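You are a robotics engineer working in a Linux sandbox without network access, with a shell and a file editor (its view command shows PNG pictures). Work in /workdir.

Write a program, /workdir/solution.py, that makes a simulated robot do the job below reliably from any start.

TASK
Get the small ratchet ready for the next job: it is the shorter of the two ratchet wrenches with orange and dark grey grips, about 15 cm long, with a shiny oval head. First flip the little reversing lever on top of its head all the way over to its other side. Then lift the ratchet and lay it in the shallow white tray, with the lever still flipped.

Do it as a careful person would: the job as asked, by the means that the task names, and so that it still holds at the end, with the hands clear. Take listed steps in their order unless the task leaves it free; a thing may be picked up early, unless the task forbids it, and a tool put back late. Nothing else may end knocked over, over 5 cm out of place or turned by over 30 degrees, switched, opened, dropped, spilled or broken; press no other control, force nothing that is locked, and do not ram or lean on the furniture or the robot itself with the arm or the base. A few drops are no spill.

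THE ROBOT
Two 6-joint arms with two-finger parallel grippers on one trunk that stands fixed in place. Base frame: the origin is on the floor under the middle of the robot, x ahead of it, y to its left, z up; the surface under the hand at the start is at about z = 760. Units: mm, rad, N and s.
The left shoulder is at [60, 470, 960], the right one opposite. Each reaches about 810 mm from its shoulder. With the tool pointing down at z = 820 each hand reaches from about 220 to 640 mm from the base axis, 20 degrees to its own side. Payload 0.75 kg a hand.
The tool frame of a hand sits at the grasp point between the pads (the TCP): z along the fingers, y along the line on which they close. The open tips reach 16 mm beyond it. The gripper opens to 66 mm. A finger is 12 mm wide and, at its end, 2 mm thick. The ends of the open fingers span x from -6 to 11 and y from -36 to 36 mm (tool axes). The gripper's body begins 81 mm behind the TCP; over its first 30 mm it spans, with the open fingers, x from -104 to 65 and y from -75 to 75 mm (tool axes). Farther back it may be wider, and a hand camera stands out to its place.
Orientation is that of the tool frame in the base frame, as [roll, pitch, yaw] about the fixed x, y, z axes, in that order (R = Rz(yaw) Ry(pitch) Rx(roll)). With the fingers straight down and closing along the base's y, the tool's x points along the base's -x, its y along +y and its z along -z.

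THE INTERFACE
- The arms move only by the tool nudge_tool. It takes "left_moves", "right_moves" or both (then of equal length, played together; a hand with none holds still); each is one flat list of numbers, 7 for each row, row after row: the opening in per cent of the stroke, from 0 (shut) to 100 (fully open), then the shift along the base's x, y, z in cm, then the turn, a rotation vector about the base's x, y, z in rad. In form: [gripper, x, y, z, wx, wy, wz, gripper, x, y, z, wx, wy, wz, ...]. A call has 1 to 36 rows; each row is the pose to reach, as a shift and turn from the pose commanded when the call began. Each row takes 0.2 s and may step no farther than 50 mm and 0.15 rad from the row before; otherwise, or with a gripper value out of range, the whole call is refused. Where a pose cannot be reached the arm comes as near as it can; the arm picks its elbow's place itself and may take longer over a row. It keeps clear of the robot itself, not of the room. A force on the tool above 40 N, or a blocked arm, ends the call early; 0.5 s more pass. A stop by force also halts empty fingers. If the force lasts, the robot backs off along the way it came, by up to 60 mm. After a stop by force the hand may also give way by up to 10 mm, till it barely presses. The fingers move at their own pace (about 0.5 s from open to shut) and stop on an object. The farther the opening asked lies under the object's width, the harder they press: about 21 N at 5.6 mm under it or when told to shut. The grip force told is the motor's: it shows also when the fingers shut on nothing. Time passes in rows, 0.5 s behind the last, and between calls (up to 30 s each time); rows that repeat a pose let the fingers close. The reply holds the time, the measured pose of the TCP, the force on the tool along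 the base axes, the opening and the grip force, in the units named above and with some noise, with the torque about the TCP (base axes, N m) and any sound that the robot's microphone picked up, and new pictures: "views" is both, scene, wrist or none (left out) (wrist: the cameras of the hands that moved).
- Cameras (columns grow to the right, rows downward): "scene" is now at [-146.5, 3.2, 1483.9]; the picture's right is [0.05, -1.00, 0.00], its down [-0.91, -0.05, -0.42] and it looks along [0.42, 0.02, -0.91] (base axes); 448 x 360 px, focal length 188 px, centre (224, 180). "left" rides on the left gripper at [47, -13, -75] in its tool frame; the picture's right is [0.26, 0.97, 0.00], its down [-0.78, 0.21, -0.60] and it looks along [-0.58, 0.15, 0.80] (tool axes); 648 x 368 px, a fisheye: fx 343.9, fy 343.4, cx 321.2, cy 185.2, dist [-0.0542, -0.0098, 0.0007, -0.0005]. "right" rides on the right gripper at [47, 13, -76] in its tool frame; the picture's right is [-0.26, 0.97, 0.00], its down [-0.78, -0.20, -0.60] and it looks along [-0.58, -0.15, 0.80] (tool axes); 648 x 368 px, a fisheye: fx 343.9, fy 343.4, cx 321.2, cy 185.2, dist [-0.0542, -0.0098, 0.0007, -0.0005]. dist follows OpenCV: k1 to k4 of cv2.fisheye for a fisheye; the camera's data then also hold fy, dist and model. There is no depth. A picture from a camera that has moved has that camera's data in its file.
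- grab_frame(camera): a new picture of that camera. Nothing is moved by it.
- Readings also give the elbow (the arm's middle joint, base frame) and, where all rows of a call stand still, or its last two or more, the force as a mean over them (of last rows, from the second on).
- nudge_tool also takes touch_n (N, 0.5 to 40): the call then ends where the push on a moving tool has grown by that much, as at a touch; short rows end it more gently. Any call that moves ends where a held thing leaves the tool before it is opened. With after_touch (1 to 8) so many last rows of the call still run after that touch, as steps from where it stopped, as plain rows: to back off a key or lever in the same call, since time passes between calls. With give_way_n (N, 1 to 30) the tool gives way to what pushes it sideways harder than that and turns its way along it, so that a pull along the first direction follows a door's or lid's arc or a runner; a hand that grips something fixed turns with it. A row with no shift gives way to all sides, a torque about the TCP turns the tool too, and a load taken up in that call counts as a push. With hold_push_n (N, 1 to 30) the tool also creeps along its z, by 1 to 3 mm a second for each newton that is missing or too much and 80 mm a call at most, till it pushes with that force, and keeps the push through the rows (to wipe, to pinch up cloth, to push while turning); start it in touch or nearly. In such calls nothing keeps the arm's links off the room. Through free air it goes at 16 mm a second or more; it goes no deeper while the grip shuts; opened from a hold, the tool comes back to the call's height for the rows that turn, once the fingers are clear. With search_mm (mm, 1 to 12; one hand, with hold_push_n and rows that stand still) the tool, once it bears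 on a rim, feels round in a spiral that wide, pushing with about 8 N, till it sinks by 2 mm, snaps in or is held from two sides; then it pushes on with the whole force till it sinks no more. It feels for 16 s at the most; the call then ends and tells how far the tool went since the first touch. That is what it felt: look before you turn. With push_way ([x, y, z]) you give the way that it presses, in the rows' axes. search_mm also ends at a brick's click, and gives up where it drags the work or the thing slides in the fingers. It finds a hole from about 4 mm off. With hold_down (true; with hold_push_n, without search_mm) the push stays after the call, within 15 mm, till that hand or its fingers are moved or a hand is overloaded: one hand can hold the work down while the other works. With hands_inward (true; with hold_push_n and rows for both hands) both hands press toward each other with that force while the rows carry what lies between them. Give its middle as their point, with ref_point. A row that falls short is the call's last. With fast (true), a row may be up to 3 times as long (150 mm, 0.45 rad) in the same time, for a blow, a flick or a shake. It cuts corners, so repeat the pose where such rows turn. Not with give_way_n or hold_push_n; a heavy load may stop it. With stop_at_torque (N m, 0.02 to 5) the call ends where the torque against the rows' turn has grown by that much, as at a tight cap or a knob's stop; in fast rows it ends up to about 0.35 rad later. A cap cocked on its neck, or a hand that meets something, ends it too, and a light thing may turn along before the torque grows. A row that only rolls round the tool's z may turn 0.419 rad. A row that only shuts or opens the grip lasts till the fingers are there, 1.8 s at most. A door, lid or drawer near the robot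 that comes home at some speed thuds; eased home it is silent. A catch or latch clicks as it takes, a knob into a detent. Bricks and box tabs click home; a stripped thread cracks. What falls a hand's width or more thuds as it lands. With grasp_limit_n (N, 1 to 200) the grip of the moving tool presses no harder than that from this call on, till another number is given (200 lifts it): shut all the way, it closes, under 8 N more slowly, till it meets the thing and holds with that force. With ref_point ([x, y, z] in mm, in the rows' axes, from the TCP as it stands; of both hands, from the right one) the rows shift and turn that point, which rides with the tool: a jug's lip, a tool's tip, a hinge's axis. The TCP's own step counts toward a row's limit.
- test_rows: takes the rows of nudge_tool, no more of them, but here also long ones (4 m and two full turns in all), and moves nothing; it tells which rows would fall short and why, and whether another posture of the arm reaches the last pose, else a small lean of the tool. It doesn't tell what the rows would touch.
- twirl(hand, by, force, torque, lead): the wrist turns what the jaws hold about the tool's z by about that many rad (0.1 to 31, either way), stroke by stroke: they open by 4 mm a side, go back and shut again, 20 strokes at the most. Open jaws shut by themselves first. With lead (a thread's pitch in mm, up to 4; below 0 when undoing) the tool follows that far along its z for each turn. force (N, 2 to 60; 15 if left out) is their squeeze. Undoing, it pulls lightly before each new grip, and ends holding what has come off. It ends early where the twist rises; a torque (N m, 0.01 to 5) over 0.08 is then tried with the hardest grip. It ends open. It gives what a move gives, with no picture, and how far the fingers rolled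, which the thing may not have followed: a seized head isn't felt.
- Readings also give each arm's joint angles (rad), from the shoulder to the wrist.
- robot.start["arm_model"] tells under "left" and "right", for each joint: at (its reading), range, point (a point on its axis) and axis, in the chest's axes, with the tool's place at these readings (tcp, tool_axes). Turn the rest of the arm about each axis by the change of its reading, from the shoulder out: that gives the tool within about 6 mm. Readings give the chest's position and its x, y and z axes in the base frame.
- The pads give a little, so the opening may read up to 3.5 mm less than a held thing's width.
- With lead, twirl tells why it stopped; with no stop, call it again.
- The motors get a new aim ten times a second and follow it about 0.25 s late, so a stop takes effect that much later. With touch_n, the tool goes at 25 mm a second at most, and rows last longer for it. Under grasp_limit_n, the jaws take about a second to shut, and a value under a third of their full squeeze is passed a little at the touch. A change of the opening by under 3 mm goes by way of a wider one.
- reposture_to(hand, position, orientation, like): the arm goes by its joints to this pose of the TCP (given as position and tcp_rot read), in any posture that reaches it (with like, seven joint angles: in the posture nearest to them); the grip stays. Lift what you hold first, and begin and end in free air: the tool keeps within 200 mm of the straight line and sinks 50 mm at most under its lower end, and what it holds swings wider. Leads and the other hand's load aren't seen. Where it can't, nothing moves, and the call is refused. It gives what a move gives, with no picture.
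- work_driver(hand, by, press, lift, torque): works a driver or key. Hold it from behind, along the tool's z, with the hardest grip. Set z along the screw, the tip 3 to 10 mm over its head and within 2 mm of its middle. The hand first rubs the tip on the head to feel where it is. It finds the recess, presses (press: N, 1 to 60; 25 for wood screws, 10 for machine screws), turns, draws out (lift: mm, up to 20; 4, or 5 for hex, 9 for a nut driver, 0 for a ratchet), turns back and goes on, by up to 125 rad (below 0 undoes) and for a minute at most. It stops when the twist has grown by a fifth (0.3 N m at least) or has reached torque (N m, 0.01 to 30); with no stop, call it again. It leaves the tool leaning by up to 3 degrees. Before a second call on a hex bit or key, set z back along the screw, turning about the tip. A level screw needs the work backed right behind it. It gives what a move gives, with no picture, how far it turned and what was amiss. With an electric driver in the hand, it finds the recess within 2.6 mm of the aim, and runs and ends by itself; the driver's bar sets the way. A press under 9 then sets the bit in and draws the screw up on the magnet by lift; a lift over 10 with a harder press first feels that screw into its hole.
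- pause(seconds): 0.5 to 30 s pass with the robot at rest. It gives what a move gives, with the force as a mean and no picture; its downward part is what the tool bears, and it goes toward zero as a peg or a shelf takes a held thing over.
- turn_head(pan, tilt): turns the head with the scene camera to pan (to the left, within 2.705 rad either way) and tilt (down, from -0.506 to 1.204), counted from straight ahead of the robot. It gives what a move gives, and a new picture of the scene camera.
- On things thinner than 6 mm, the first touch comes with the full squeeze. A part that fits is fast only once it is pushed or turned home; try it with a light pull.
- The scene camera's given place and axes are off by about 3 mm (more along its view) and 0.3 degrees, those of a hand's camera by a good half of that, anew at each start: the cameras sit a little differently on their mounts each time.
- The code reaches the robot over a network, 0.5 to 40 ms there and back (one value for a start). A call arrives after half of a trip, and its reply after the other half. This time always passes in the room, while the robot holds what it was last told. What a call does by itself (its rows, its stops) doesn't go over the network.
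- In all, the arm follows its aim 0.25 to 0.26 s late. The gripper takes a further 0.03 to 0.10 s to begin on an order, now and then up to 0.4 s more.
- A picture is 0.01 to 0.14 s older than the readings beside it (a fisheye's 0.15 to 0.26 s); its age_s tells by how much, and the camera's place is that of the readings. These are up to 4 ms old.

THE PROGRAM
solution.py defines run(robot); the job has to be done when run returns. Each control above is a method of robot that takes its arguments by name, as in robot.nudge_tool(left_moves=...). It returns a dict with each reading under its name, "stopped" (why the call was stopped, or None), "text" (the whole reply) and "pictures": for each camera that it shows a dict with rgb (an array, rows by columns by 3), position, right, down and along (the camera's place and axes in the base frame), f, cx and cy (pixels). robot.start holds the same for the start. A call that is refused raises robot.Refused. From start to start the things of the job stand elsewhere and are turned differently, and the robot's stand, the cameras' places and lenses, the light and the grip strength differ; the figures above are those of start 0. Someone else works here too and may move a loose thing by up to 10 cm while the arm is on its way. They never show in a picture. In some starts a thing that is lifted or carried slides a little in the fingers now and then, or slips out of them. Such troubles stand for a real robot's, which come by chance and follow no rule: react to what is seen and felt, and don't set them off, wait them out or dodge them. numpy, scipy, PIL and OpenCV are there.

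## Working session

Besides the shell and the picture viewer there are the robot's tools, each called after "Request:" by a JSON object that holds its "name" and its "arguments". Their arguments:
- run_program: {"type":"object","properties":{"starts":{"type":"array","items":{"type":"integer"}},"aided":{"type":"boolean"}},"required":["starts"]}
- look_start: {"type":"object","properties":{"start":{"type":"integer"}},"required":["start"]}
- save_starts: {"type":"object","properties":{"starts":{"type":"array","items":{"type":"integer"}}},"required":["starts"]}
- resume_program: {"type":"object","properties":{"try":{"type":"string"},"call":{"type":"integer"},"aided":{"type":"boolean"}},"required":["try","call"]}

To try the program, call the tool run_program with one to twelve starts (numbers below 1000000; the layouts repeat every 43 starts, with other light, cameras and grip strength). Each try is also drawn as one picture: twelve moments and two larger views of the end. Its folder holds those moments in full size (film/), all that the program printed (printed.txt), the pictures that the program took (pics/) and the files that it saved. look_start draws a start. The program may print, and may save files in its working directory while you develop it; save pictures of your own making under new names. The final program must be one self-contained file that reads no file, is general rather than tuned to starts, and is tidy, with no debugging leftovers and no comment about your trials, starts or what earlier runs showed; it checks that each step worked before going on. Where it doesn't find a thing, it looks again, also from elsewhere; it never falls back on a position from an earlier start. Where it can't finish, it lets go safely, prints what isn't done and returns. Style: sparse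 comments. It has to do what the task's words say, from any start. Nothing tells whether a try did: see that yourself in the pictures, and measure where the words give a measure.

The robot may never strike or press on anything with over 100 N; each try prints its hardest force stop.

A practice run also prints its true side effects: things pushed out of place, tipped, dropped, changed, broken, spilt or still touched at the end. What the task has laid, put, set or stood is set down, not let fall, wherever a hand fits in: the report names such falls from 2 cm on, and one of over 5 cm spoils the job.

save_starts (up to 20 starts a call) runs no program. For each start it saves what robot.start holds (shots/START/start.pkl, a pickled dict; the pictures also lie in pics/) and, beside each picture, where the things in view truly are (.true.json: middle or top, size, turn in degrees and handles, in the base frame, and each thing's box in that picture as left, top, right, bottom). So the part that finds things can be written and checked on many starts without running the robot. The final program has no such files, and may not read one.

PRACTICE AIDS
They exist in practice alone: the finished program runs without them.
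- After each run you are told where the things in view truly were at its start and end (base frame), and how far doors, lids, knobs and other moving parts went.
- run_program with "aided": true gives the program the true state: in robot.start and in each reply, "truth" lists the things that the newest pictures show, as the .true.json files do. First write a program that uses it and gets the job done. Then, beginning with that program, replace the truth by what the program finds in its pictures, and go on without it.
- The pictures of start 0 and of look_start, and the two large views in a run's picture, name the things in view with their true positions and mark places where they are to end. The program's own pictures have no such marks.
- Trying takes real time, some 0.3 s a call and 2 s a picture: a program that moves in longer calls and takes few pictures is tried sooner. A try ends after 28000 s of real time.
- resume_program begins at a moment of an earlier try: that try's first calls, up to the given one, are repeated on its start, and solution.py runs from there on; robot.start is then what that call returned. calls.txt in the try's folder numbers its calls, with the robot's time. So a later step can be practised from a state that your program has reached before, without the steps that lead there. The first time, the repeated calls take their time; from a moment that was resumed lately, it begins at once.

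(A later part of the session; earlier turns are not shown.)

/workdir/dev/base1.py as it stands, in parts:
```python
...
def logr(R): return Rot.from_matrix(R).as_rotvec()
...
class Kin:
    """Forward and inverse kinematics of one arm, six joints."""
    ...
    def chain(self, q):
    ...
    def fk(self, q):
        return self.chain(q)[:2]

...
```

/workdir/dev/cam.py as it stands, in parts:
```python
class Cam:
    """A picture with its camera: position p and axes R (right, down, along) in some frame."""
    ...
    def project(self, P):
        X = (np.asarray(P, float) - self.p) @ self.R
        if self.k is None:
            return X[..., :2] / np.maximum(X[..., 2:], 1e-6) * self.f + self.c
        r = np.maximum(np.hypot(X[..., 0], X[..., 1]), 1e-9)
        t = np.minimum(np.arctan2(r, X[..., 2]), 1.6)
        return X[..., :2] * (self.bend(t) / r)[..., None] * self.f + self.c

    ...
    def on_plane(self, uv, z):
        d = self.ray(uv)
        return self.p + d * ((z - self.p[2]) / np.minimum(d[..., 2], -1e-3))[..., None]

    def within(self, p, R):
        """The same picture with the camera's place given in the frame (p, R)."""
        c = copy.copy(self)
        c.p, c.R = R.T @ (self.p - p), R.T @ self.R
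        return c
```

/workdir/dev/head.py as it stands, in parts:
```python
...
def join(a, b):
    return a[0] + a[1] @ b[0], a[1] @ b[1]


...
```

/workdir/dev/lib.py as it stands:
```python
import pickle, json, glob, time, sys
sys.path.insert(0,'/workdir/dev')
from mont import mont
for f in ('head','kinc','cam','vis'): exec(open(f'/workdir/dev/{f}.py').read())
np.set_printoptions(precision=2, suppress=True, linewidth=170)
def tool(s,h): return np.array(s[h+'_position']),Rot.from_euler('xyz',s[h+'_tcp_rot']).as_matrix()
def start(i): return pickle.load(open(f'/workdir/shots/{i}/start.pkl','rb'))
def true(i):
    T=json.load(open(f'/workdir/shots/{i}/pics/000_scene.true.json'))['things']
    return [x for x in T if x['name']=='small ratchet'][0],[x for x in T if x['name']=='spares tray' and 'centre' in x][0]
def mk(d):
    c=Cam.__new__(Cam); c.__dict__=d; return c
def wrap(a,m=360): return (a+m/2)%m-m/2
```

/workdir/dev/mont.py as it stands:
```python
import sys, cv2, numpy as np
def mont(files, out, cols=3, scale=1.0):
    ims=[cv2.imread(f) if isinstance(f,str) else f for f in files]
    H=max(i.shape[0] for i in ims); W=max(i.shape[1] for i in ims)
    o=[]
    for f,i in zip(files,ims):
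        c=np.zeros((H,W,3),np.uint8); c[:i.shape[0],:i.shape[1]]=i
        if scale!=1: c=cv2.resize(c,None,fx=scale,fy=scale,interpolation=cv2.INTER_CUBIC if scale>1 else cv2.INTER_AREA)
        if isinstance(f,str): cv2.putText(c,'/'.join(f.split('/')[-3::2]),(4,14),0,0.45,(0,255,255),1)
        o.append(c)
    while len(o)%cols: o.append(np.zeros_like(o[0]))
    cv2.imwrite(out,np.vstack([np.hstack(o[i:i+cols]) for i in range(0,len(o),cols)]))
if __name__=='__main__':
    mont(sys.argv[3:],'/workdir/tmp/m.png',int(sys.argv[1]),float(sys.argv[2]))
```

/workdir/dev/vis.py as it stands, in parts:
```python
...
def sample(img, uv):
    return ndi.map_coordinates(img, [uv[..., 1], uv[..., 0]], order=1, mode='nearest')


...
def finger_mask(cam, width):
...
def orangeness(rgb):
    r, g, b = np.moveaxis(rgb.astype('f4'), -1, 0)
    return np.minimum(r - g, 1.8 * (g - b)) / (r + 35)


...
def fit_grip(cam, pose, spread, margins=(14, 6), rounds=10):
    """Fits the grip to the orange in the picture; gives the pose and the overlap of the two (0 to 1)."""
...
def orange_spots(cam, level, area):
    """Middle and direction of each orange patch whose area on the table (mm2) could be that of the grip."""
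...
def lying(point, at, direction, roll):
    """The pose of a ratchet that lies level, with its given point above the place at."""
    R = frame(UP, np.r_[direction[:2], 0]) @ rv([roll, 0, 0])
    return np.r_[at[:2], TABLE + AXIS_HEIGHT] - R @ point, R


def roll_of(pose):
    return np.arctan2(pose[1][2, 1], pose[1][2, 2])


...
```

```bash
cd /workdir/dev; cat > t4.py <<'E'
exec(open('lib.py').read())
for i in range(46):
    s=start(i); r,t=true(i); cam=Cam(s['pictures']['scene'])
    a=np.radians(r['yaw']); o=np.array(r['centre'][:2])+23*np.array([np.cos(a),np.sin(a)])
    O=orangeness(cam.rgb); labels,n=ndi.label(O>.2,np.ones((3,3))); out=[]
    for k in range(1,n+1):
        uv=np.argwhere(labels==k)[:,::-1]
        if len(uv)<3: continue
        P=cam.on_plane(uv,TABLE+17)[:,:2]; m=P.mean(0)
        if not(180<m[0]<720 and abs(m[1])<520): continue
        area=len(uv)*(np.linalg.norm(np.r_[m,TABLE]-cam.p)/cam.f[0])**2
        ev=np.sqrt(12*np.maximum(np.linalg.eigvalsh(np.cov(P.T)),0))
        if area<60: continue
        out.append(('*' if np.linalg.norm(m-o)<22 else '')+'(%d,%d a%d L%d p%.2f)'%(*m,area,ev[1],O[labels==k].max()))
    print(i,'yaw %d'%r['yaw'],' '.join(out)[:250])
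E
python3 t4.py
```

```text
0 yaw -114 (652,222 a308 L25 p0.28) (602,322 a134 L14 p0.23) (528,309 a334 L21 p0.33) *(261,63 a961 L50 p0.34)
1 yaw -179 (698,265 a207 L31 p0.32) (572,344 a459 L29 p0.38) *(374,71 a826 L43 p0.43) (334,121 a81 L29 p0.25) (330,65 a180 L20 p0.25)
2 yaw -160 (646,201 a187 L34 p0.29) (586,303 a454 L37 p0.39) (518,293 a332 L22 p0.35) *(275,6 a731 L45 p0.41) (228,-12 a71 L12 p0.25)
3 yaw -155 (642,314 a336 L27 p0.31) (586,411 a165 L29 p0.24) (522,401 a190 L24 p0.26) *(267,159 a863 L50 p0.32)
4 yaw -27 *(517,47 a465 L41 p0.35)
5 yaw 58 (696,261 a492 L34 p0.39) (568,347 a372 L25 p0.41) *(451,148 a985 L49 p0.42)
6 yaw -170 (648,158 a137 L22 p0.25) (596,263 a490 L35 p0.38) (524,251 a404 L25 p0.40) *(258,80 a858 L48 p0.41) (216,70 a90 L12 p0.22)
7 yaw 93 (632,205 a474 L27 p0.36) (578,298 a395 L29 p0.37) (507,286 a479 L22 p0.41) *(303,81 a1156 L46 p0.43)
8 yaw -101 (652,251 a744 L31 p0.36) (595,350 a803 L31 p0.39) (524,339 a766 L25 p0.47) *(269,-51 a798 L42 p0.39)
9 yaw -177 (689,267 a645 L38 p0.38) (632,362 a315 L36 p0.25) (572,353 a416 L26 p0.34) *(281,125 a1269 L54 p0.34) (238,118 a100 L20 p0.22)
10 yaw 166 (568,338 a341 L24 p0.35) *(446,169 a783 L44 p0.37)
11 yaw 174 (653,310 a361 L32 p0.33) (600,408 a322 L32 p0.31) (526,397 a293 L22 p0.34) *(435,147 a590 L42 p0.41)
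12 yaw -91 (645,160 a679 L37 p0.40) (521,249 a700 L27 p0.41) *(349,-3 a790 L41 p0.43)
13 yaw 96 (643,107 a502 L27 p0.42) (514,192 a365 L26 p0.35) *(247,118 a856 L48 p0.42)
14 yaw 147 (643,214 a296 L24 p0.36) (587,306 a86 L15 p0.28) (515,295 a553 L25 p0.44) *(370,48 a914 L46 p0.42) (332,66 a95 L18 p0.23)
15 yaw 24 (645,272 a105 L18 p0.25) (596,365 a380 L36 p0.32) (524,353 a377 L26 p0.39) *(433,136 a918 L49 p0.41)
16 yaw 68 (528,295 a373 L25 p0.36) *(360,141 a1132 L48 p0.40)
17 yaw 60 (687,353 a294 L44 p0.25) (581,451 a553 L27 p0.43) *(403,174 a1093 L54 p0.41) (232,23 a82 L21 p0.25)
18 yaw -12 (649,315 a356 L30 p0.36) (575,304 a538 L30 p0.41) *(374,92 a1070 L58 p0.45)
19 yaw -92 (695,409 a349 L29 p0.32) (622,398 a538 L25 p0.40) *(372,135 a1015 L51 p0.34) (221,-317 a144 L17 p0.21)
20 yaw -98 (708,271 a356 L26 p0.37) (579,363 a158 L28 p0.26) *(326,136 a650 L49 p0.41)
21 yaw 30 *(403,101 a834 L44 p0.34) (216,-383 a550 L39 p0.22)
22 yaw -147 (577,349 a328 L25 p0.33) *(476,26 a226 L28 p0.26)
23 yaw 166 (698,162 a365 L24 p0.31) (646,262 a389 L30 p0.30) (570,250 a383 L23 p0.39) *(327,5 a632 L42 p0.40)
24 yaw -74 (690,158 a423 L25 p0.31) (565,242 a432 L24 p0.36) *(473,43 a359 L26 p0.32)
25 yaw -19 (643,205 a375 L28 p0.33) (590,304 a366 L34 p0.27) (523,293 a366 L23 p0.33) *(451,169 a658 L50 p0.44) (342,54 a66 L15 p0.22)
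26 yaw 26 (560,243 a466 L27 p0.39) *(400,79 a1221 L55 p0.40) (262,85 a162 L25 p0.23) (261,17 a140 L19 p0.23) (254,-12 a119 L24 p0.21) (258,-37 a80 L13 p0.22) (255,36 a79 L17 p0.22) (208,-501 a104 L16 p0.21) (206,-468 a75 L9 p0.20)
27 yaw 76 (701,205 a307 L27 p0.32) (645,304 a327 L29 p0.33) (578,292 a327 L22 p0.35) *(445,196 a643 L41 p0.31)
28 yaw 112 (689,155 a618 L33 p0.35) (633,250 a267 L27 p0.29) (566,241 a544 L28 p0.40) *(413,138 a901 L47 p0.41)
29 yaw -172 *(467,20 a868 L43 p0.32)
30 yaw 158 (570,352 a550 L28 p0.42) *(277,187 a1127 L46 p0.41) (239,201 a140 L12 p0.30)
31 yaw -7 (696,308 a179 L17 p0.26) (624,293 a325 L20 p0.32) (437,65 a88 L23 p0.25) *(447,136 a303 L25 p0.32) (227,-394 a756 L37 p0.23)
32 yaw 150 (527,205 a448 L26 p0.38) *(333,103 a710 L41 p0.43) (299,121 a72 L9 p0.24) (291,-13 a69 L28 p0.26)
33 yaw 29 (642,262 a445 L33 p0.38) (589,360 a439 L32 p0.31) (522,351 a366 L27 p0.34) *(421,11 a767 L46 p0.43)
34 yaw -97 (644,310 a693 L29 p0.33) *(446,59 a1406 L50 p0.36)
35 yaw 170 (645,212 a684 L36 p0.40) (589,310 a276 L29 p0.31) (520,299 a454 L24 p0.36) *(307,109 a904 L45 p0.41) (267,116 a152 L20 p0.27)
36 yaw -77 (565,337 a480 L26 p0.42) *(498,103 a475 L43 p0.38) (218,-406 a82 L16 p0.22)
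37 yaw 89 (639,255 a436 L31 p0.28) (569,245 a477 L25 p0.37) *(446,127 a972 L48 p0.40)
38 yaw 146 (645,164 a329 L26 p0.38) (594,260 a239 L25 p0.29) (523,248 a437 L28 p0.35) *(413,112 a816 L45 p0.41) (381,132 a87 L21 p0.25) (338,26 a81 L25 p0.26)
39 yaw -9 (565,337 a481 L25 p0.41) *(407,143 a1133 L51 p0.43)
40 yaw 113 (562,245 a513 L28 p0.38) (370,22 a150 L38 p0.31) (371,-30 a125 L21 p0.26) (361,-50 a74 L20 p0.28) (327,-34 a189 L42 p0.29) (333,-9 a71 L19 p0.22) *(320,151 a1089 L50 p0.47) (316,32 a163 L43 p0.30) (265,-45 a2444 L196 p0.28) (262,82 a420 L44 p0.24) (2
41 yaw -163 (693,310 a490 L39 p0.34) (622,297 a557 L32 p0.39) *(365,100 a764 L48 p0.40) (319,88 a116 L17 p0.28) (324,-50 a93 L20 p0.23) (234,-419 a1983 L84 p0.23)
42 yaw -151 (649,204 a488 L29 p0.39) (595,303 a367 L32 p0.32) (526,291 a436 L24 p0.35) *(292,24 a1115 L49 p0.34)
43 yaw -114 (649,216 a581 L33 p0.40) (522,304 a536 L26 p0.48) *(255,61 a775 L49 p0.40) (236,18 a64 L13 p0.25)
44 yaw -179 (704,263 a451 L38 p0.35) (574,349 a425 L24 p0.40) *(378,73 a975 L47 p0.46) (333,70 a73 L18 p0.23) (336,127 a74 L23 p0.26)
45 yaw -160 (644,214 a761 L37 p0.38) (590,313 a646 L29 p0.38) (520,302 a529 L27 p0.40) *(274,13 a905 L47 p0.39)
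```

```bash
cd /workdir; python3 dev/mont.py 2 1.8 shots/1/pics/000_scene.png shots/6/pics/000_scene.png shots/26/pics/000_scene.png shots/40/pics/000_scene.png
```

```text
(no output)
```

View /workdir/tmp/m.png

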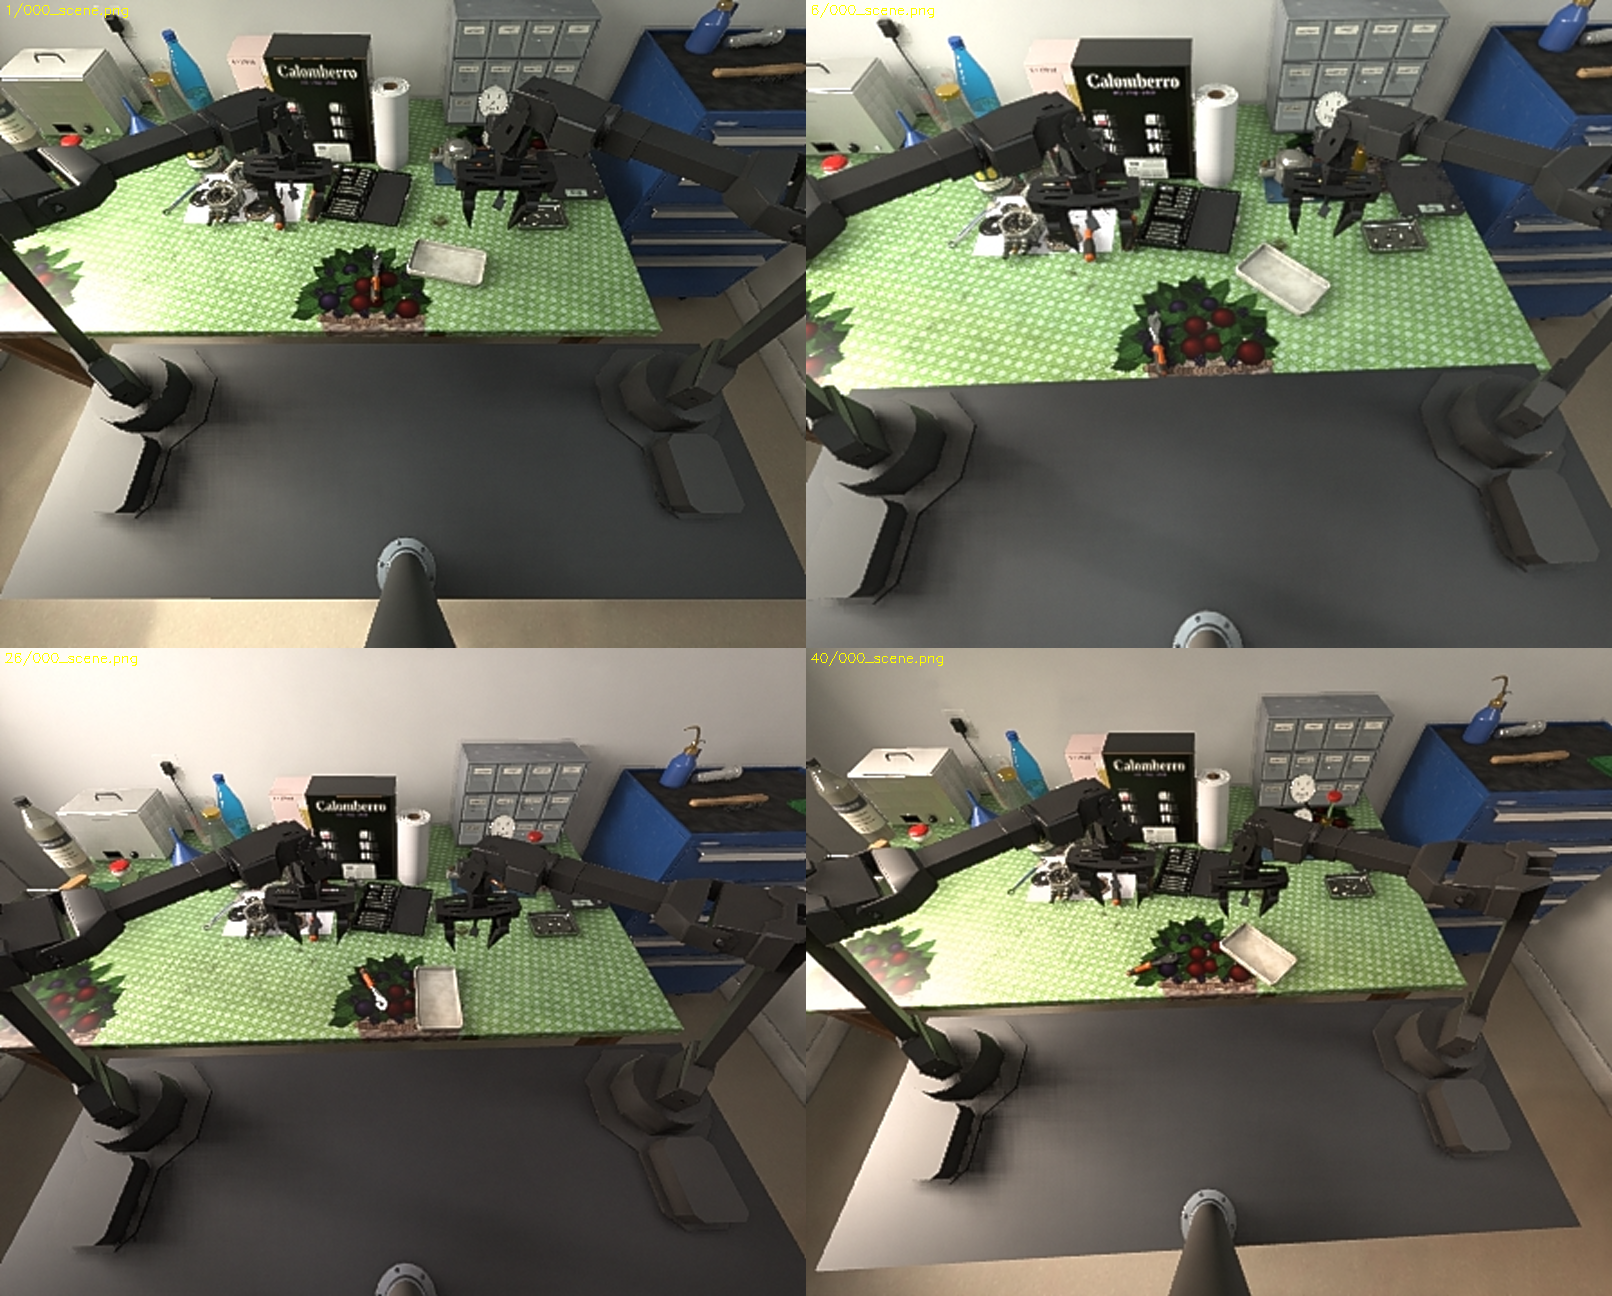

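```bash
cd /workdir/dev; cat > t5.py <<'E'
exec(open('lib.py').read())
for i in range(0,46):
    s=start(i); r,t=true(i)
    a=np.radians(r['yaw']); o=np.array(r['centre'][:2])+23*np.array([np.cos(a),np.sin(a)])
    for h in ('left','right'):
        T=tool(s,h); cam=Cam(s['pictures'][h]); cam.hidden=finger_mask(cam.within(*T),66)
        uv=cam.project(np.r_[o,771]); vis=(0<uv[0]<648 and 0<uv[1]<368) and not cam.hidden[int(uv[1]),int(uv[0])]
        out=[]
        t0=time.time()
        for m,d in orange_spots(cam,.27,(130,1500)):
            if not(150<m[0]<800 and abs(m[1])<600): continue
            tries = [fit_grip(cam, lying(ORANGE, m, way * d, roll), [12, 12, 12, 1, 0.1, 0.1], (14,), 5) for way in (1, -1) for roll in (-0.5, 0.5, 1.57)]
            res=[fit_grip(cam,p,[12,12,12,1,.05,.05]) for p,_ in sorted(tries,key=lambda t:-t[1])[:2]]
            res.sort(key=lambda t:-t[1]); p,ov=res[0]; c=p[0]+p[1]@ORANGE
            ok=np.linalg.norm(m-o)<45
            out.append(('*' if ok else '')+'(%d,%d h%d ov%.2f/%.2f'%(*m,c[2]-771,ov,res[1][1])+(' dyaw%d roll%d'%(wrap(np.degrees(np.arctan2(p[1][1,0],p[1][0,0]))-r['yaw']),wrap(np.degrees(roll_of(p)),180)) if ok else '')+')')
        if out or vis: print(i,h,'VIS' if vis else '',' '.join(out),'%.1fs'%(time.time()-t0),flush=True)
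E
timeout 560 python3 t5.py
```

```text
0 left  (511,299 h-53 ov0.36/0.35) (619,217 h-5 ov0.61/0.61) (586,311 h-12 ov0.67/0.65) (724,337 h0 ov0.58/0.58) (769,373 h-8 ov0.51/0.49) 2.6s
1 left  (543,322 h-20 ov0.43/0.41) (611,328 h-4 ov0.57/0.55) (664,233 h-12 ov0.55/0.53) (733,348 h-2 ov0.61/0.61) (772,382 h-7 ov0.57/0.53) 2.4s
1 right VIS *(365,55 h8 ov0.87/0.87 dyaw1 roll-30) (742,342 h0 ov0.00/0.00) 0.8s
2 left  (571,305 h-1 ov0.81/0.78) (627,210 h-5 ov0.55/0.53) (700,338 h2 ov0.68/0.68) (742,380 h1 ov0.60/0.58) 1.4s
3 left  (513,388 h-31 ov0.35/0.35) (590,403 h-9 ov0.66/0.61) (655,304 h-10 ov0.49/0.48) (730,440 h1 ov0.69/0.68) (775,482 h0 ov0.53/0.53) 2.4s
3 right  (753,386 h0 ov0.00/0.00) 0.0s
4 left  *(498,71 h-10 ov0.95/0.95 dyaw3 roll-24) (537,257 h-9 ov0.48/0.38) (607,273 h-12 ov0.54/0.52) (665,180 h-11 ov0.45/0.44) (726,302 h0 ov0.59/0.59) 2.3s
4 right  *(485,83 h0 ov0.38/0.36 dyaw48 roll27) (684,197 h0 ov0.00/0.00) 0.3s
5 left VIS *(446,131 h1 ov0.88/0.88 dyaw0 roll-23) (556,323 h0 ov0.48/0.46) (629,332 h0 ov0.51/0.50) (686,235 h-4 ov0.58/0.57) (763,359 h0 ov0.70/0.70) 2.1s
5 right VIS *(442,148 h3 ov0.83/0.83 dyaw2 roll-11) (674,259 h0 ov0.00/0.00) 0.3s
6 left  (518,237 h-14 ov0.42/0.36) (596,247 h-4 ov0.56/0.55) (650,145 h-6 ov0.54/0.53) (739,275 h2 ov0.69/0.69) (788,315 h-2 ov0.56/0.56) 2.3s
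7 left  (597,220 h-12 ov0.51/0.50) (652,339 h1 ov0.00/0.00) 0.7s
8 left  (662,268 h0 ov0.75/0.70) 0.2s
9 left  (562,342 h-28 ov0.44/0.41) (638,360 h0 ov0.64/0.62) (703,264 h-5 ov0.50/0.49) (782,400 h3 ov0.72/0.71) 2.2s
10 left VIS *(452,164 h0 ov0.92/0.92 dyaw3 roll-20) (553,335 h-18 ov0.48/0.45) (628,349 h-2 ov0.57/0.56) (691,256 h-5 ov0.55/0.55) (762,384 h0 ov0.70/0.69) 2.3s
10 right  (645,367 h0 ov0.00/0.00) (789,398 h0 ov0.00/0.00) 0.0s
11 left VIS *(415,135 h-2 ov0.92/0.91 dyaw2 roll-19) (494,379 h-18 ov0.39/0.34) (563,389 h-4 ov0.55/0.54) (618,293 h-10 ov0.50/0.39) (686,412 h-2 ov0.66/0.59) (725,448 h-6 ov0.51/0.49) 3.1s
11 right VIS *(427,146 h1 ov0.94/0.94 dyaw1 roll-30) 0.3s
12 left VIS *(343,-36 h9 ov0.94/0.94 dyaw3 roll-21) (484,224 h-15 ov0.43/0.37) (554,237 h-8 ov0.53/0.53) (616,146 h-10 ov0.50/0.48) (676,268 h-4 ov0.69/0.60) (713,307 h-5 ov0.52/0.49) 3.4s
12 right  (487,232 h-5 ov0.59/0.56) 0.4s
13 left  (504,197 h-13 ov0.44/0.40) (578,212 h-6 ov0.57/0.57) (638,119 h-8 ov0.48/0.47) (711,248 h-3 ov0.70/0.69) (753,289 h-3 ov0.54/0.53) 2.6s
13 right  (723,220 h0 ov0.00/0.00) (764,268 h0 ov0.00/0.00) 0.0s
14 left  *(392,40 h-8 ov0.82/0.81 dyaw25 roll-1) (515,300 h3 ov0.60/0.39) (595,316 h-4 ov0.77/0.73) (656,217 h-1 ov0.54/0.53) (745,357 h4 ov0.72/0.70) (796,406 h-4 ov0.60/0.60) 2.6s
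14 right VIS *(362,39 h2 ov0.89/0.89 dyaw3 roll-30) (488,288 h0 ov0.00/0.00) 0.5s
15 left  *(442,124 h-5 ov0.85/0.85 dyaw-174 roll24) (509,329 h-16 ov0.59/0.58) (582,342 h-2 ov0.61/0.60) (641,248 h-17 ov0.48/0.48) (718,375 h1 ov0.74/0.71) (760,416 h-1 ov0.54/0.54) 3.1s
15 right VIS *(409,123 h2 ov0.74/0.74 dyaw6 roll-20) (487,339 h1 ov0.00/0.00) 0.7s
16 left  *(364,159 h-1 ov0.94/0.80 dyaw2 roll-23) (522,309 h-20 ov0.45/0.41) (602,324 h-6 ov0.63/0.59) (655,224 h-12 ov0.50/0.49) (750,359 h1 ov0.71/0.70) 2.5s
16 right VIS *(338,161 h-1 ov0.86/0.84 dyaw10 roll-10) (634,246 h0 ov0.00/0.00) 0.6s
17 left VIS *(393,170 h3 ov0.90/0.89 dyaw-4 roll-21) (696,335 h3 ov0.53/0.52) (668,443 h0 ov0.90/0.85) 1.3s
17 right VIS *(398,166 h13 ov0.81/0.80 dyaw4 roll-7) 0.4s
18 left VIS *(375,82 h1 ov0.93/0.92 dyaw-5 roll-16) (602,273 h-1 ov0.62/0.60) (687,279 h-3 ov0.63/0.59) (736,170 h-1 ov0.57/0.56) 1.9s
19 left  (622,385 h-6 ov0.45/0.44) (699,396 h-6 ov0.57/0.55) (752,293 h-7 ov0.56/0.54) 1.3s
19 right VIS *(352,114 h-9 ov0.89/0.89 dyaw3 roll-24) (688,278 h0 ov0.00/0.00) 0.9s
20 left  (562,341 h-16 ov0.48/0.35) (640,349 h-6 ov0.59/0.57) (690,246 h-6 ov0.54/0.53) (778,374 h0 ov0.68/0.68) 2.2s
20 right VIS *(303,125 h0 ov0.85/0.85 dyaw3 roll-14) 0.8s
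21 left VIS *(410,103 h11 ov0.83/0.83 dyaw0 roll-13) (631,310 h-2 ov0.55/0.55) (714,324 h-3 ov0.63/0.59) (776,222 h-4 ov0.60/0.58) 1.9s
21 right VIS  0.0s
22 left  (572,353 h5 ov0.23/0.20) (655,370 h0 ov0.77/0.76) (717,269 h-1 ov0.60/0.59) 0.9s
22 right  (717,275 h0 ov0.00/0.00) 0.0s
23 left  (550,261 h5 ov0.12/0.07) (624,272 h-1 ov0.60/0.58) (674,173 h-5 ov0.59/0.57) 1.3s
24 left  (581,242 h-6 ov0.42/0.41) (663,254 h-4 ov0.57/0.56) (718,149 h-5 ov0.52/0.50) 1.5s
24 right VIS *(478,36 h-9 ov0.87/0.85 dyaw5 roll-24) 0.5s
25 left VIS *(455,163 h2 ov0.96/0.96 dyaw-1 roll-18) (530,282 h-12 ov0.45/0.44) (612,294 h-5 ov0.64/0.63) (670,189 h-8 ov0.53/0.53) (768,322 h5 ov0.74/0.74) 2.9s
25 right VIS *(456,175 h7 ov0.17/0.17 dyaw64 roll-28) (791,334 h0 ov0.00/0.00) 0.3s
26 left VIS *(396,61 h3 ov0.89/0.89 dyaw-1 roll-19) (556,221 h-11 ov0.47/0.39) (631,229 h-8 ov0.55/0.55) (687,128 h-4 ov0.57/0.57) (764,254 h-2 ov0.70/0.68) 2.7s
26 right VIS *(403,86 h-9 ov0.70/0.57 dyaw22 roll-1) 0.5s
27 left  (552,312 h-43 ov0.42/0.39) (624,328 h-11 ov0.65/0.62) (750,360 h-6 ov0.61/0.56) (792,394 h-7 ov0.49/0.48) 2.3s
27 right VIS (665,217 h0 ov0.00/0.00) 0.0s
28 left VIS *(412,154 h-1 ov0.90/0.90 dyaw5 roll-21) (550,267 h-33 ov0.43/0.38) (623,285 h-5 ov0.60/0.58) (682,191 h-13 ov0.46/0.46) (756,324 h0 ov0.67/0.67) (799,365 h-3 ov0.56/0.52) 3.7s
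28 right VIS *(422,178 h21 ov0.80/0.79 dyaw0 roll-34) (710,193 h0 ov0.00/0.00) (769,-332 h2 ov0.59/0.46) (768,-357 h15 ov0.53/0.52) 1.6s
29 left  (537,218 h-10 ov0.50/0.49) (608,229 h-7 ov0.50/0.49) (667,136 h-6 ov0.52/0.52) (721,247 h0 ov0.56/0.55) 2.1s
29 right VIS *(469,37 h8 ov0.94/0.94 dyaw-3 roll-32) (718,177 h0 ov0.00/0.00) 0.4s
30 left  (543,327 h-8 ov0.44/0.43) (613,336 h-6 ov0.53/0.51) (667,244 h-6 ov0.51/0.49) (734,359 h-2 ov0.67/0.66) (777,397 h-5 ov0.55/0.52) 2.7s
30 right  (678,251 h0 ov0.00/0.00) 0.0s
31 left VIS *(452,132 h-8 ov0.60/0.60 dyaw8 roll37) (629,291 h-1 ov0.48/0.38) (712,303 h-6 ov0.68/0.56) (777,202 h-4 ov0.63/0.61) 2.4s
31 right  (278,-273 h44 ov0.70/0.69) 0.6s
32 left VIS *(325,96 h-6 ov0.96/0.96 dyaw1 roll-21) (498,200 h-18 ov0.41/0.38) (569,212 h-6 ov0.56/0.56) (621,118 h-6 ov0.45/0.45) (694,240 h-1 ov0.70/0.70) (739,278 h-4 ov0.52/0.50) 3.5s
32 right  (504,199 h0 ov0.00/0.00) 0.2s
33 left VIS *(413,-15 h1 ov0.93/0.93 dyaw0 roll-24) (619,221 h-5 ov0.53/0.52) (714,341 h0 ov0.00/0.00) 1.3s
33 right VIS *(418,-11 h-3 ov0.90/0.89 dyaw4 roll-11) 0.5s
34 left  (535,269 h-8 ov0.50/0.43) (605,280 h-3 ov0.55/0.52) (664,186 h-5 ov0.57/0.56) (727,305 h0 ov0.68/0.62) (766,342 h-1 ov0.51/0.50) 2.4s
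34 right VIS (687,209 h0 ov0.00/0.00) (761,326 h0 ov0.00/0.00) 0.0s
35 left  (513,283 h-40 ov0.38/0.37) (627,198 h0 ov0.54/0.53) (589,293 h-3 ov0.66/0.64) (729,320 h-1 ov0.72/0.71) (773,356 h-1 ov0.57/0.53) 2.9s
36 left VIS *(504,123 h0 ov0.92/0.92 dyaw5 roll-19) (647,386 h0 ov0.00/0.00) (703,284 h0 ov0.57/0.56) (795,426 h2 ov0.73/0.73) 1.9s
37 left VIS *(431,104 h3 ov0.89/0.89 dyaw0 roll-24) (542,219 h-12 ov0.40/0.34) (613,229 h-6 ov0.50/0.48) (670,133 h-12 ov0.45/0.44) (740,253 h-3 ov0.68/0.67) (781,289 h-3 ov0.60/0.55) 3.6s
37 right  *(425,136 h2 ov0.97/0.96 dyaw0 roll-35) (650,151 h0 ov0.00/0.00) (732,269 h0 ov0.00/0.00) 0.4s
38 left VIS *(408,111 h0 ov0.96/0.96 dyaw0 roll-22) (513,246 h-34 ov0.43/0.36) (589,256 h-7 ov0.66/0.59) (640,154 h-13 ov0.48/0.47) (727,281 h-2 ov0.73/0.71) (775,320 h-3 ov0.57/0.56) 3.7s
38 right VIS *(402,111 h2 ov0.88/0.88 dyaw1 roll-29) (499,257 h0 ov0.00/0.00) (725,317 h0 ov0.00/0.00) (765,368 h0 ov0.00/0.00) 0.5s
39 left  *(421,127 h-6 ov0.85/0.85 dyaw-179 roll20) (534,328 h-22 ov0.47/0.39) (602,341 h-9 ov0.55/0.54) (668,254 h-15 ov0.48/0.47) (715,372 h-6 ov0.64/0.55) (750,409 h-2 ov0.44/0.42) 3.5s
39 right VIS *(411,161 h4 ov0.72/0.69 dyaw25 roll-32) 0.3s
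40 left VIS *(330,121 h0 ov0.91/0.91 dyaw3 roll-21) (567,224 h-4 ov0.52/0.49) (647,239 h-6 ov0.64/0.62) (720,139 h-3 ov0.60/0.59) (793,277 h5 ov0.70/0.69) 2.7s
40 right  *(335,131 h0 ov0.85/0.85 dyaw-7 roll-38) (637,228 h0 ov0.00/0.00) 0.8s
41 left  *(370,86 h10 ov0.79/0.79 dyaw11 roll-19) (598,283 h-6 ov0.49/0.37) (672,295 h-4 ov0.58/0.58) (733,199 h-3 ov0.55/0.54) (798,327 h-1 ov0.68/0.67) 2.8s
41 right VIS *(360,107 h14 ov0.92/0.91 dyaw0 roll-31) (701,318 h0 ov0.00/0.00) 0.5s
42 left  (507,309 h-24 ov0.44/0.42) (583,326 h-5 ov0.62/0.60) (640,229 h-15 ov0.46/0.43) (720,363 h0 ov0.70/0.69) (767,408 h-5 ov0.60/0.58) 2.9s
43 left  (526,301 h1 ov0.69/0.68) (606,312 h-1 ov0.63/0.59) (658,208 h-3 ov0.60/0.58) (755,344 h0 ov0.67/0.67) 1.7s
43 right  (634,208 h0 ov0.00/0.00) (705,323 h0 ov0.00/0.00) 0.0s
44 left VIS *(346,61 h-2 ov0.89/0.88 dyaw0 roll-21) (533,314 h-10 ov0.38/0.34) (601,319 h-3 ov0.53/0.48) (650,225 h-8 ov0.48/0.45) (758,371 h0 ov0.48/0.47) 2.6s
44 right VIS *(363,52 h3 ov0.88/0.87 dyaw1 roll-32) (662,227 h0 ov0.00/0.00) 0.4s
45 left  (567,304 h-5 ov0.78/0.77) (626,211 h-7 ov0.53/0.53) (696,337 h-2 ov0.69/0.69) (739,380 h-2 ov0.59/0.52) 1.9s
```

```bash
cd /workdir/dev; cat base1.py | sed -n 1,200p; cat > t6.py <<'E'
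exec(open('lib.py').read())
for i in (0,7):
  s=start(i)
  for h in ('left','right'):
    k=Kin(s,h); p,R,pts,ax=k.chain(np.zeros(6)); print(h); print(np.c_[pts,ax*100]); print(p,R.ravel(),k.lo,k.hi)
    q=np.array(s[h+'_joint angles'])[Kin.USED]; print('fk err',k.fk(q)[0]-tool(s,h)[0],logr(k.fk(q)[1]@tool(s,h)[1].T))
E=[]
for i in range(43):
    s=start(i); c=Cam(s['pictures']['scene']); r,t=true(i); e=[]
    for y in (-250,250):
        xs=np.arange(100,400.); uv=c.project(np.c_[xs,xs*0+y,xs*0+760]); g=sample(c.rgb[:,:,1].astype('f4'),uv)
        e.append(xs[np.argmax(g>0.5*(g[:20].mean()+g[-100:].mean()))])
    print(i,e,'tray',np.round(t['centre'][:2]),round(t['yaw']),'rat',np.round(r['centre'][:2]),round(r['yaw']), 'L',tool(s,'left')[0].round(),'R',tool(s,'right')[0].round())
E
python3 t6.py
```

```text
import json, pickle
import numpy as np, cv2
from scipy.spatial.transform import Rotation as Rot
np.set_printoptions(precision=2, suppress=True, linewidth=160)

def unit(v):
    v = np.asarray(v, float); return v / np.linalg.norm(v)
def rv(v): return cv2.Rodrigues(np.asarray(v, float))[0]
def logr(R): return Rot.from_matrix(R).as_rotvec()
def frame(z, x):
    z = unit(z); x = unit(np.asarray(x, float) - np.dot(x, z) * z)
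    return np.column_stack([x, np.cross(z, x), z])
class Kin:
    """Forward and inverse kinematics of one arm, six joints."""
    USED = [0, 1, 3, 4, 5, 6]

    def __init__(self, start, side):
        m = start['arm_model'][side]
        C, c = np.array(start['chest axes']).T, np.array(start['chest position'])
        self.at = np.array(m['at'])[self.USED]
        self.lo, self.hi = np.array(m['range'])[self.USED].T
        self.point = np.array(m['point'])[self.USED] @ C.T + c
        self.axis = np.array([unit(C @ m['axis'][i]) for i in self.USED])
        self.tcp = C @ m['tcp'] + c
        self.R = Rot.from_matrix(C @ np.array(m['tool_axes']).T).as_matrix()

    def chain(self, q):
        R, t, pts, axs = np.eye(3), np.zeros(3), [], []
        for p, a, d in zip(self.point, self.axis, q - self.at):
            pts.append(R @ p + t)
            axs.append(R @ a)
            S = rv(a * d)
            t, R = t + R @ (p - S @ p), R @ S
        return R @ self.tcp + t, R @ self.R, np.array(pts), np.array(axs)

    def fk(self, q):
        return self.chain(q)[:2]

    def jac(self, q):
        p, _, pts, axs = self.chain(q)
        return np.vstack([np.cross(axs, p - pts).T, axs.T])

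    def ik(self, p, R, q):
        q = np.array(q, float)
        W = np.array([1, 1, 1, 200, 200, 200.])
        for _ in range(60):
            p1, R1, pts, axs = self.chain(q)
            e = np.r_[p - p1, logr(R @ R1.T)] * W
            if np.abs(e).max() < 0.01:
                return q
            J = np.vstack([np.cross(axs, p1 - pts).T, axs.T]) * W[:, None]
            d = np.linalg.solve(J.T @ J + 4 * np.eye(6), J.T @ e)
            q = np.clip(q + d * min(1, 0.4 / np.abs(d).max()), self.lo - 0.3, self.hi + 0.3)
        return None
class Bot:
    def __init__(s, robot):
        s.r = robot; s.last = robot.start; s.grip = {'left': 100, 'right': 100}; s.log = []
        s.cmd = {h: s.pose(h) for h in s.grip}
        s.log.append(dict(kind='start', **robot.start))
    def pose(s, h):
        return np.array(s.last[h + '_position'], float), Rot.from_euler('xyz', s.last[h + '_tcp_rot']).as_matrix()
    def q(s, h): return np.array(s.last[h + '_joint angles'])[Kin.USED]
    def note(s, r, **kw):
        s.last = r
        s.log.append(dict(r, cmd=dict(s.cmd), **kw))
        if r['stopped']: print('STOP', r['stopped'])
        return r
    def by(s, h, d, w, grip=None, step=30., turn=0.12, hold=1, **kw):
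        if grip is not None: s.grip[h] = grip
        d = np.asarray(d, float); w = np.asarray(w, float)
        n = int(max(1, np.ceil(np.linalg.norm(d) / step), np.ceil(np.linalg.norm(w) / turn)))
        rows = []
        for i in list(range(1, n + 1)) + [n] * hold:
            rows += [s.grip[h], *(d * i / n / 10), *(w * i / n)]
        s.cmd[h] = (s.cmd[h][0] + d, rv(w) @ s.cmd[h][1])
        r = s.note(s.r.nudge_tool(**{h + '_moves': [float(x) for x in rows]}, **kw), kind='move', hand=h)
        if 'out of reach' in r['text']: print([l for l in r['text'].split('\n') if 'out of reach' in l])
        return r
    def go(s, h, p, R, times=1, **kw):
        for _ in range(times):
            p0, R0 = s.pose(h)
            r = s.by(h, np.asarray(p) - p0, logr(R @ R0.T), **kw)
        p1, R1 = s.pose(h)
        print(h, 'to', np.asarray(p), 'err', p1 - p, np.degrees(logr(R1 @ R.T)), 'q', s.q(h), 'F', r[h + '_ft_force'], 'w', r[h + '_gripper_width'])
        return r
    def look(s, cam):
        r = s.r.grab_frame(camera=cam)
        s.log.append(dict(r, kind='look', state={k: v for k, v in s.last.items() if k not in ('pictures', 'truth')}))
        return r
    def save(s): pickle.dump(s.log, open('log.pkl', 'wb'))
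def thing(r, name):
    for x in r.get('truth', []):
        if x['name'] == name: return x
def show(r):
    for x in r.get('truth', []):
        if 'small rat' in x['name'] or 'star bit s' in x['name']: print('   ', {k: v for k, v in x.items() if k in ('name', 'centre', 'yaw', 'tilt', 'axis', 'pivot', 'now', 'box')})
def iks(K, p, R):
    out = []
    w = p - 200 * R[:, 2] - K.point[1]
    q1 = np.arctan2(w[1], w[0]) * K.axis[0][2]
    for q5, q6 in ((0, 1), (0, -1), (1.6, 1), (-1.6, 1), (1.6, -1), (-1.6, -1), (2.8, 0.8), (-2.8, 0.8)):
        q = K.ik(p, R, [q1, 0.3, 1.5, q5, q6, 0])
        if q is None:
            for q7 in (2, -2):
                q = K.ik(p, R, [q1, 0.3, 1.5, q5, q6, q7])
                if q is not None: break
        if q is not None and (q > K.lo).all() and (q < K.hi).all() and not any(np.abs(q - o).max() < .05 for o in out): out.append(q)
    return out
def jgo(b, K, h, q1, grip=None):
    q0 = b.q(h)
    p0, R0 = b.cmd[h]
    n = int(np.ceil(np.abs(q1 - q0).max() / 0.07))
    if grip is not None: b.grip[h] = grip
    P = [K.fk(q0 + (q1 - q0) * i / n) for i in range(1, n + 1)]
    pm, Rm = K.fk(q0)
    while P:
        part, P = P[:30], P[30:]
        rows = []
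        for p, R in part + part[-1:]:
            rows += [b.grip[h], *((p - pm) / 10), *logr(R @ Rm.T)]
        b.cmd[h] = (b.cmd[h][0] + p - pm, R @ Rm.T @ b.cmd[h][1])
        pm, Rm = p, R
        r = b.note(b.r.nudge_tool(**{h + '_moves': [float(x) for x in rows]}), kind='move', hand=h)
        if 'out of reach' in r['text']: print([l for l in r['text'].split('\n') if 'out of reach' in l])
    print('jgo', h, q1, b.q(h))
def repo(b, K, h, q):
    p, R = K.fk(q)
    r = b.r.reposture_to(hand=h, position=p.tolist(), orientation=Rot.from_matrix(R).as_euler('xyz').tolist(), like=np.insert(q, 2, 0).tolist())
    t0 = b.last['t']
    b.cmd[h] = (p, R)
    b.note(r, kind='repo', hand=h)
    print('repo', h, q, b.q(h), r['t'] - t0, b.pose(h)[0] - p)
CAMP = {'left': np.array([47, -12.5, -74.3]), 'right': np.array([47, 12.5, -75])}
ALONG = {'left': unit([-0.58, 0.15, 0.80]), 'right': unit([-0.58, -0.15, 0.80])}
def body_pts(p, R):
    B = np.array([[x, y, z] for x in (-104, 75) for y in (-80, 80) for z in (-70, -140)] + [[0, 0, 16], [0, 0, -200]])
    return p + B @ R.T
def try_repo(b, K, h, p, R):
    if body_pts(p, R)[:, 2].min() < 810: print('too low'); return False
    sol = sorted(iks(K, p, R), key=lambda q: np.abs(q - b.q(h)).sum())
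    for q in sol:
        try:
            repo(b, K, h, q); return True
        except b.r.Refused as e: print('refused', q, e)
    print('no way', p, R[:, 2]); return False
left
[[  60.    469.9   912.      0.      0.   -100.  ]
 [  60.    469.9   960.     -0.    100.      0.  ]
 [ 119.56  469.96 1259.99   -0.    100.     -0.  ]
 [ 119.54  469.93 1459.97    0.01   -0.01 -100.  ]
 [ 119.53  469.92 1559.96   -0.    100.     -0.01]
 [ 119.48  469.9  1664.66    0.      0.01 -100.  ]]
[ 119.44  469.91 1759.67] [ 1.  0. -0. -0.  1. -0.  0.  0.  1.] [-3.05 -1.82  0.03 -3.05 -1.83 -3.05] [3.05 1.22 3.11 3.05 2.2  3.05]
fk err [-0.11 -0.   -0.4 ] [0. 0. 0.]
right
[[  60.   -470.1   911.9     0.      0.    100.  ]
 [  60.   -470.1   960.      0.    100.      0.  ]
 [ 119.52 -470.1  1260.      0.    100.     -0.  ]
 [ 119.49 -470.06 1460.03   -0.01   -0.01  100.  ]
 [ 119.49 -470.11 1559.98    0.01  100.      0.  ]
 [ 119.46 -470.1  1664.79   -0.01   -0.    100.  ]]
[ 119.33 -470.09 1759.8 ] [ 1. -0. -0.  0.  1. -0.  0.  0.  1.] [-3.05 -1.82  0.03 -3.05 -1.83 -3.05] [3.05 1.22 3.11 3.05 2.2  3.05]
fk err [ 0.14 -0.3   0.09] [ 0. -0.  0.]
left
[[  60.19  470.09  911.9     0.      0.   -100.  ]
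 [  60.19  470.09  960.      0.03  100.      0.  ]
 [ 119.79  470.11 1260.02    0.03  100.      0.  ]
 [ 119.76  470.15 1460.      0.     -0.01 -100.  ]
 [ 119.86  470.13 1559.97    0.03  100.     -0.  ]
 [ 119.83  470.06 1664.68   -0.01   -0.01 -100.  ]]
[ 119.76  470.07 1759.68] [ 1.  0. -0. -0.  1.  0.  0. -0.  1.] [-3.05 -1.82  0.03 -3.05 -1.83 -3.05] [3.05 1.22 3.11 3.05 2.2  3.05]
fk err [-0.17 -0.1  -0.02] [ 0.  0. -0.]
right
[[  60.01 -469.91  912.      0.      0.    100.  ]
 [  60.01 -469.91  960.      0.02  100.      0.  ]
 [ 119.55 -469.92 1259.96    0.02  100.      0.  ]
 [ 119.46 -469.91 1459.92   -0.01    0.    100.  ]
 [ 119.5  -469.9  1559.99    0.01  100.     -0.  ]
 [ 119.55 -469.95 1664.7    -0.02   -0.    100.  ]]
[ 119.42 -469.89 1759.7 ] [ 1. -0. -0.  0.  1. -0.  0.  0.  1.] [-3.05 -1.82  0.03 -3.05 -1.83 -3.05] [3.05 1.22 3.11 3.05 2.2  3.05]
fk err [-0.08  0.59  0.06] [0. 0. 0.]
0 [np.float64(224.0), np.float64(222.0)] tray [ 323. -128.] -125 rat [260.  73.] -114 L [460. 290. 991.] R [ 399. -126.  967.]
1 [np.float64(251.0), np.float64(247.0)] tray [ 441. -108.] 76 rat [395.  74.] -179 L [398. 213. 991.] R [ 320. -152. 1038.]
2 [np.float64(217.0), np.float64(214.0)] tray [ 404. -169.] -81 rat [293.  14.] -160 L [391. 149. 978.] R [ 414. -201.  960.]
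3 [np.float64(213.0), np.float64(100.0)] tray [444. -61.] 176 rat [286. 164.] -155 L [ 378.  327. 1036.] R [ 289.  -32. 1057.]
4 [np.float64(256.0), np.float64(255.0)] tray [ 428. -201.] 155 rat [490.  62.] -27 L [ 322.  148. 1027.] R [ 376. -182. 1002.]
5 [np.float64(247.0), np.float64(212.0)] tray [ 400. -150.] 49 rat [440. 123.] 58 L [ 375.  184. 1009.] R [ 335. -116. 1049.]
6 [np.float64(217.0), np.float64(218.0)] tray [ 438. -192.] 46 rat [277.  83.] -170 L [ 323.  146. 1024.] R [ 390. -219.  975.]
7 [np.float64(207.0), np.float64(206.0)] tray [ 318. -170.] -41 rat [315.  61.] 93 L [398. 129. 964.] R [ 358. -216.  978.]
8 [np.float64(222.0), np.float64(222.0)] tray [ 386. -213.] -72 rat [266. -28.] -101 L [352.  38. 990.] R [ 448. -327.  971.]
9 [np.float64(246.0), np.float64(242.0)] tray [ 450. -175.] -73 rat [307. 120.] -177 L [459. 274. 962.] R [ 384. -165.  974.]
10 [np.float64(248.0), np.float64(236.0)] tray [ 402. -179.] -102 rat [474. 171.] 166 L [368. 200. 999.] R [ 273.  -98. 1064.]
11 [np.float64(219.0), np.float64(100.0)] tray [311. -17.] -109 rat [451. 146.] 174 L [360. 280. 994.] R [341. -94. 976.]
12 [np.float64(217.0), np.float64(216.0)] tray [ 337. -182.] 39 rat [346.  12.] -91 L [ 336.  113. 1006.] R [ 376. -183. 1013.]
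13 [np.float64(210.0), np.float64(212.0)] tray [ 338. -159.] -176 rat [254.  95.] 96 L [ 338.  108. 1007.] R [ 330. -130. 1009.]
14 [np.float64(213.0), np.float64(212.0)] tray [ 444. -135.] -88 rat [393.  33.] 147 L [387. 158. 978.] R [ 328. -134. 1029.]
15 [np.float64(215.0), np.float64(216.0)] tray [412. -55.] -139 rat [408. 120.] 24 L [441. 234. 959.] R [ 346.  -73. 1016.]
16 [np.float64(217.0), np.float64(217.0)] tray [ 455. -133.] 108 rat [346. 118.] 68 L [ 374.  187. 1008.] R [ 339. -100.  989.]
17 [np.float64(251.0), np.float64(100.0)] tray [ 467. -101.] -2 rat [384. 146.] 60 L [ 356.  219. 1000.] R [ 333. -120. 1029.]
18 [np.float64(251.0), np.float64(253.0)] tray [ 502. -213.] -148 rat [345.  89.] -12 L [337. 106. 990.] R [ 381. -174.  961.]
19 [np.float64(302.0), np.float64(216.0)] tray [ 479. -171.] 152 rat [367. 158.] -92 L [ 436.  260. 1001.] R [ 342.  -88. 1008.]
20 [np.float64(255.0), np.float64(223.0)] tray [ 391. -142.] 52 rat [319. 147.] -98 L [383. 288. 970.] R [ 284.  -56. 1055.]
21 [np.float64(297.0), np.float64(300.0)] tray [ 535. -190.] -17 rat [382.  86.] 30 L [ 326.  140. 1057.] R [ 371. -193.  996.]
22 [np.float64(250.0), np.float64(247.0)] tray [ 304. -115.] 86 rat [491.  37.] -147 L [378. 179. 981.] R [ 314. -165. 1044.]
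23 [np.float64(258.0), np.float64(250.0)] tray [ 302. -174.] 88 rat [347.  -2.] 166 L [ 347.   72. 1031.] R [ 440. -300.  997.]
24 [np.float64(248.0), np.float64(246.0)] tray [ 442. -135.] -45 rat [477.  58.] -74 L [ 320.  151. 1035.] R [ 404. -214.  992.]
25 [np.float64(216.0), np.float64(213.0)] tray [ 304. -175.] 107 rat [424. 179.] -19 L [371. 193. 974.] R [351. -50. 999.]
26 [np.float64(243.0), np.float64(242.0)] tray [ 352. -101.] 179 rat [385.  64.] 26 L [ 323.  146. 1033.] R [ 323. -144. 1004.]
27 [np.float64(256.0), np.float64(255.0)] tray [ 478. -125.] -28 rat [435. 175.] 76 L [478. 350. 990.] R [345. -77. 998.]
28 [np.float64(249.0), np.float64(246.0)] tray [ 408. -118.] -33 rat [428. 120.] 112 L [ 311.  170. 1061.] R [ 323. -145. 1025.]
29 [np.float64(250.0), np.float64(251.0)] tray [ 470. -187.] -161 rat [485.  25.] -172 L [339. 101. 976.] R [ 366. -202. 1001.]
30 [np.float64(251.0), np.float64(235.0)] tray [ 371. -163.] -172 rat [300. 174.] 158 L [356. 218. 987.] R [ 338. -103. 1002.]
31 [np.float64(331.0), np.float64(301.0)] tray [ 396. -190.] -136 rat [433. 144.] -7 L [ 319.  154. 1066.] R [ 267. -114. 1065.]
32 [np.float64(221.0), np.float64(220.0)] tray [ 311. -163.] -151 rat [352.  83.] 150 L [327. 136. 994.] R [ 367. -200. 1019.]
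33 [np.float64(207.0), np.float64(211.0)] tray [ 471. -187.] -149 rat [399. -10.] 29 L [ 351.   44. 1002.] R [ 346. -236. 1032.]
34 [np.float64(284.0), np.float64(256.0)] tray [ 344. -193.] 30 rat [437.  81.] -97 L [ 319.  154. 1016.] R [ 332. -122. 1014.]
35 [np.float64(215.0), np.float64(215.0)] tray [355. -21.] 10 rat [333. 104.] 170 L [ 390.  265. 1014.] R [ 337. -108. 1022.]
36 [np.float64(250.0), np.float64(213.0)] tray [ 440. -157.] 166 rat [497. 125.] -77 L [381. 174. 990.] R [ 336. -114. 1035.]
37 [np.float64(246.0), np.float64(248.0)] tray [ 337. -158.] 157 rat [449. 100.] 89 L [ 326.  138. 1028.] R [ 325. -138. 1001.]
38 [np.float64(215.0), np.float64(216.0)] tray [ 424. -148.] 174 rat [433.  95.] 146 L [401. 189. 979.] R [ 334. -117. 1040.]
39 [np.float64(247.0), np.float64(213.0)] tray [ 461. -185.] 173 rat [385. 152.] -9 L [421. 241. 956.] R [ 281.  -72. 1047.]
40 [np.float64(242.0), np.float64(243.0)] tray [ 363. -159.] -137 rat [338. 129.] 113 L [ 324.  142. 1026.] R [ 338. -103.  972.]
41 [np.float64(299.0), np.float64(302.0)] tray [457. -80.] 120 rat [384. 107.] -163 L [ 364.  205. 1024.] R [344. -83. 988.]
42 [np.float64(212.0), np.float64(216.0)] tray [ 336. -104.] 22 rat [308.  40.] -151 L [367. 200. 992.] R [ 316. -161. 1037.]
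```

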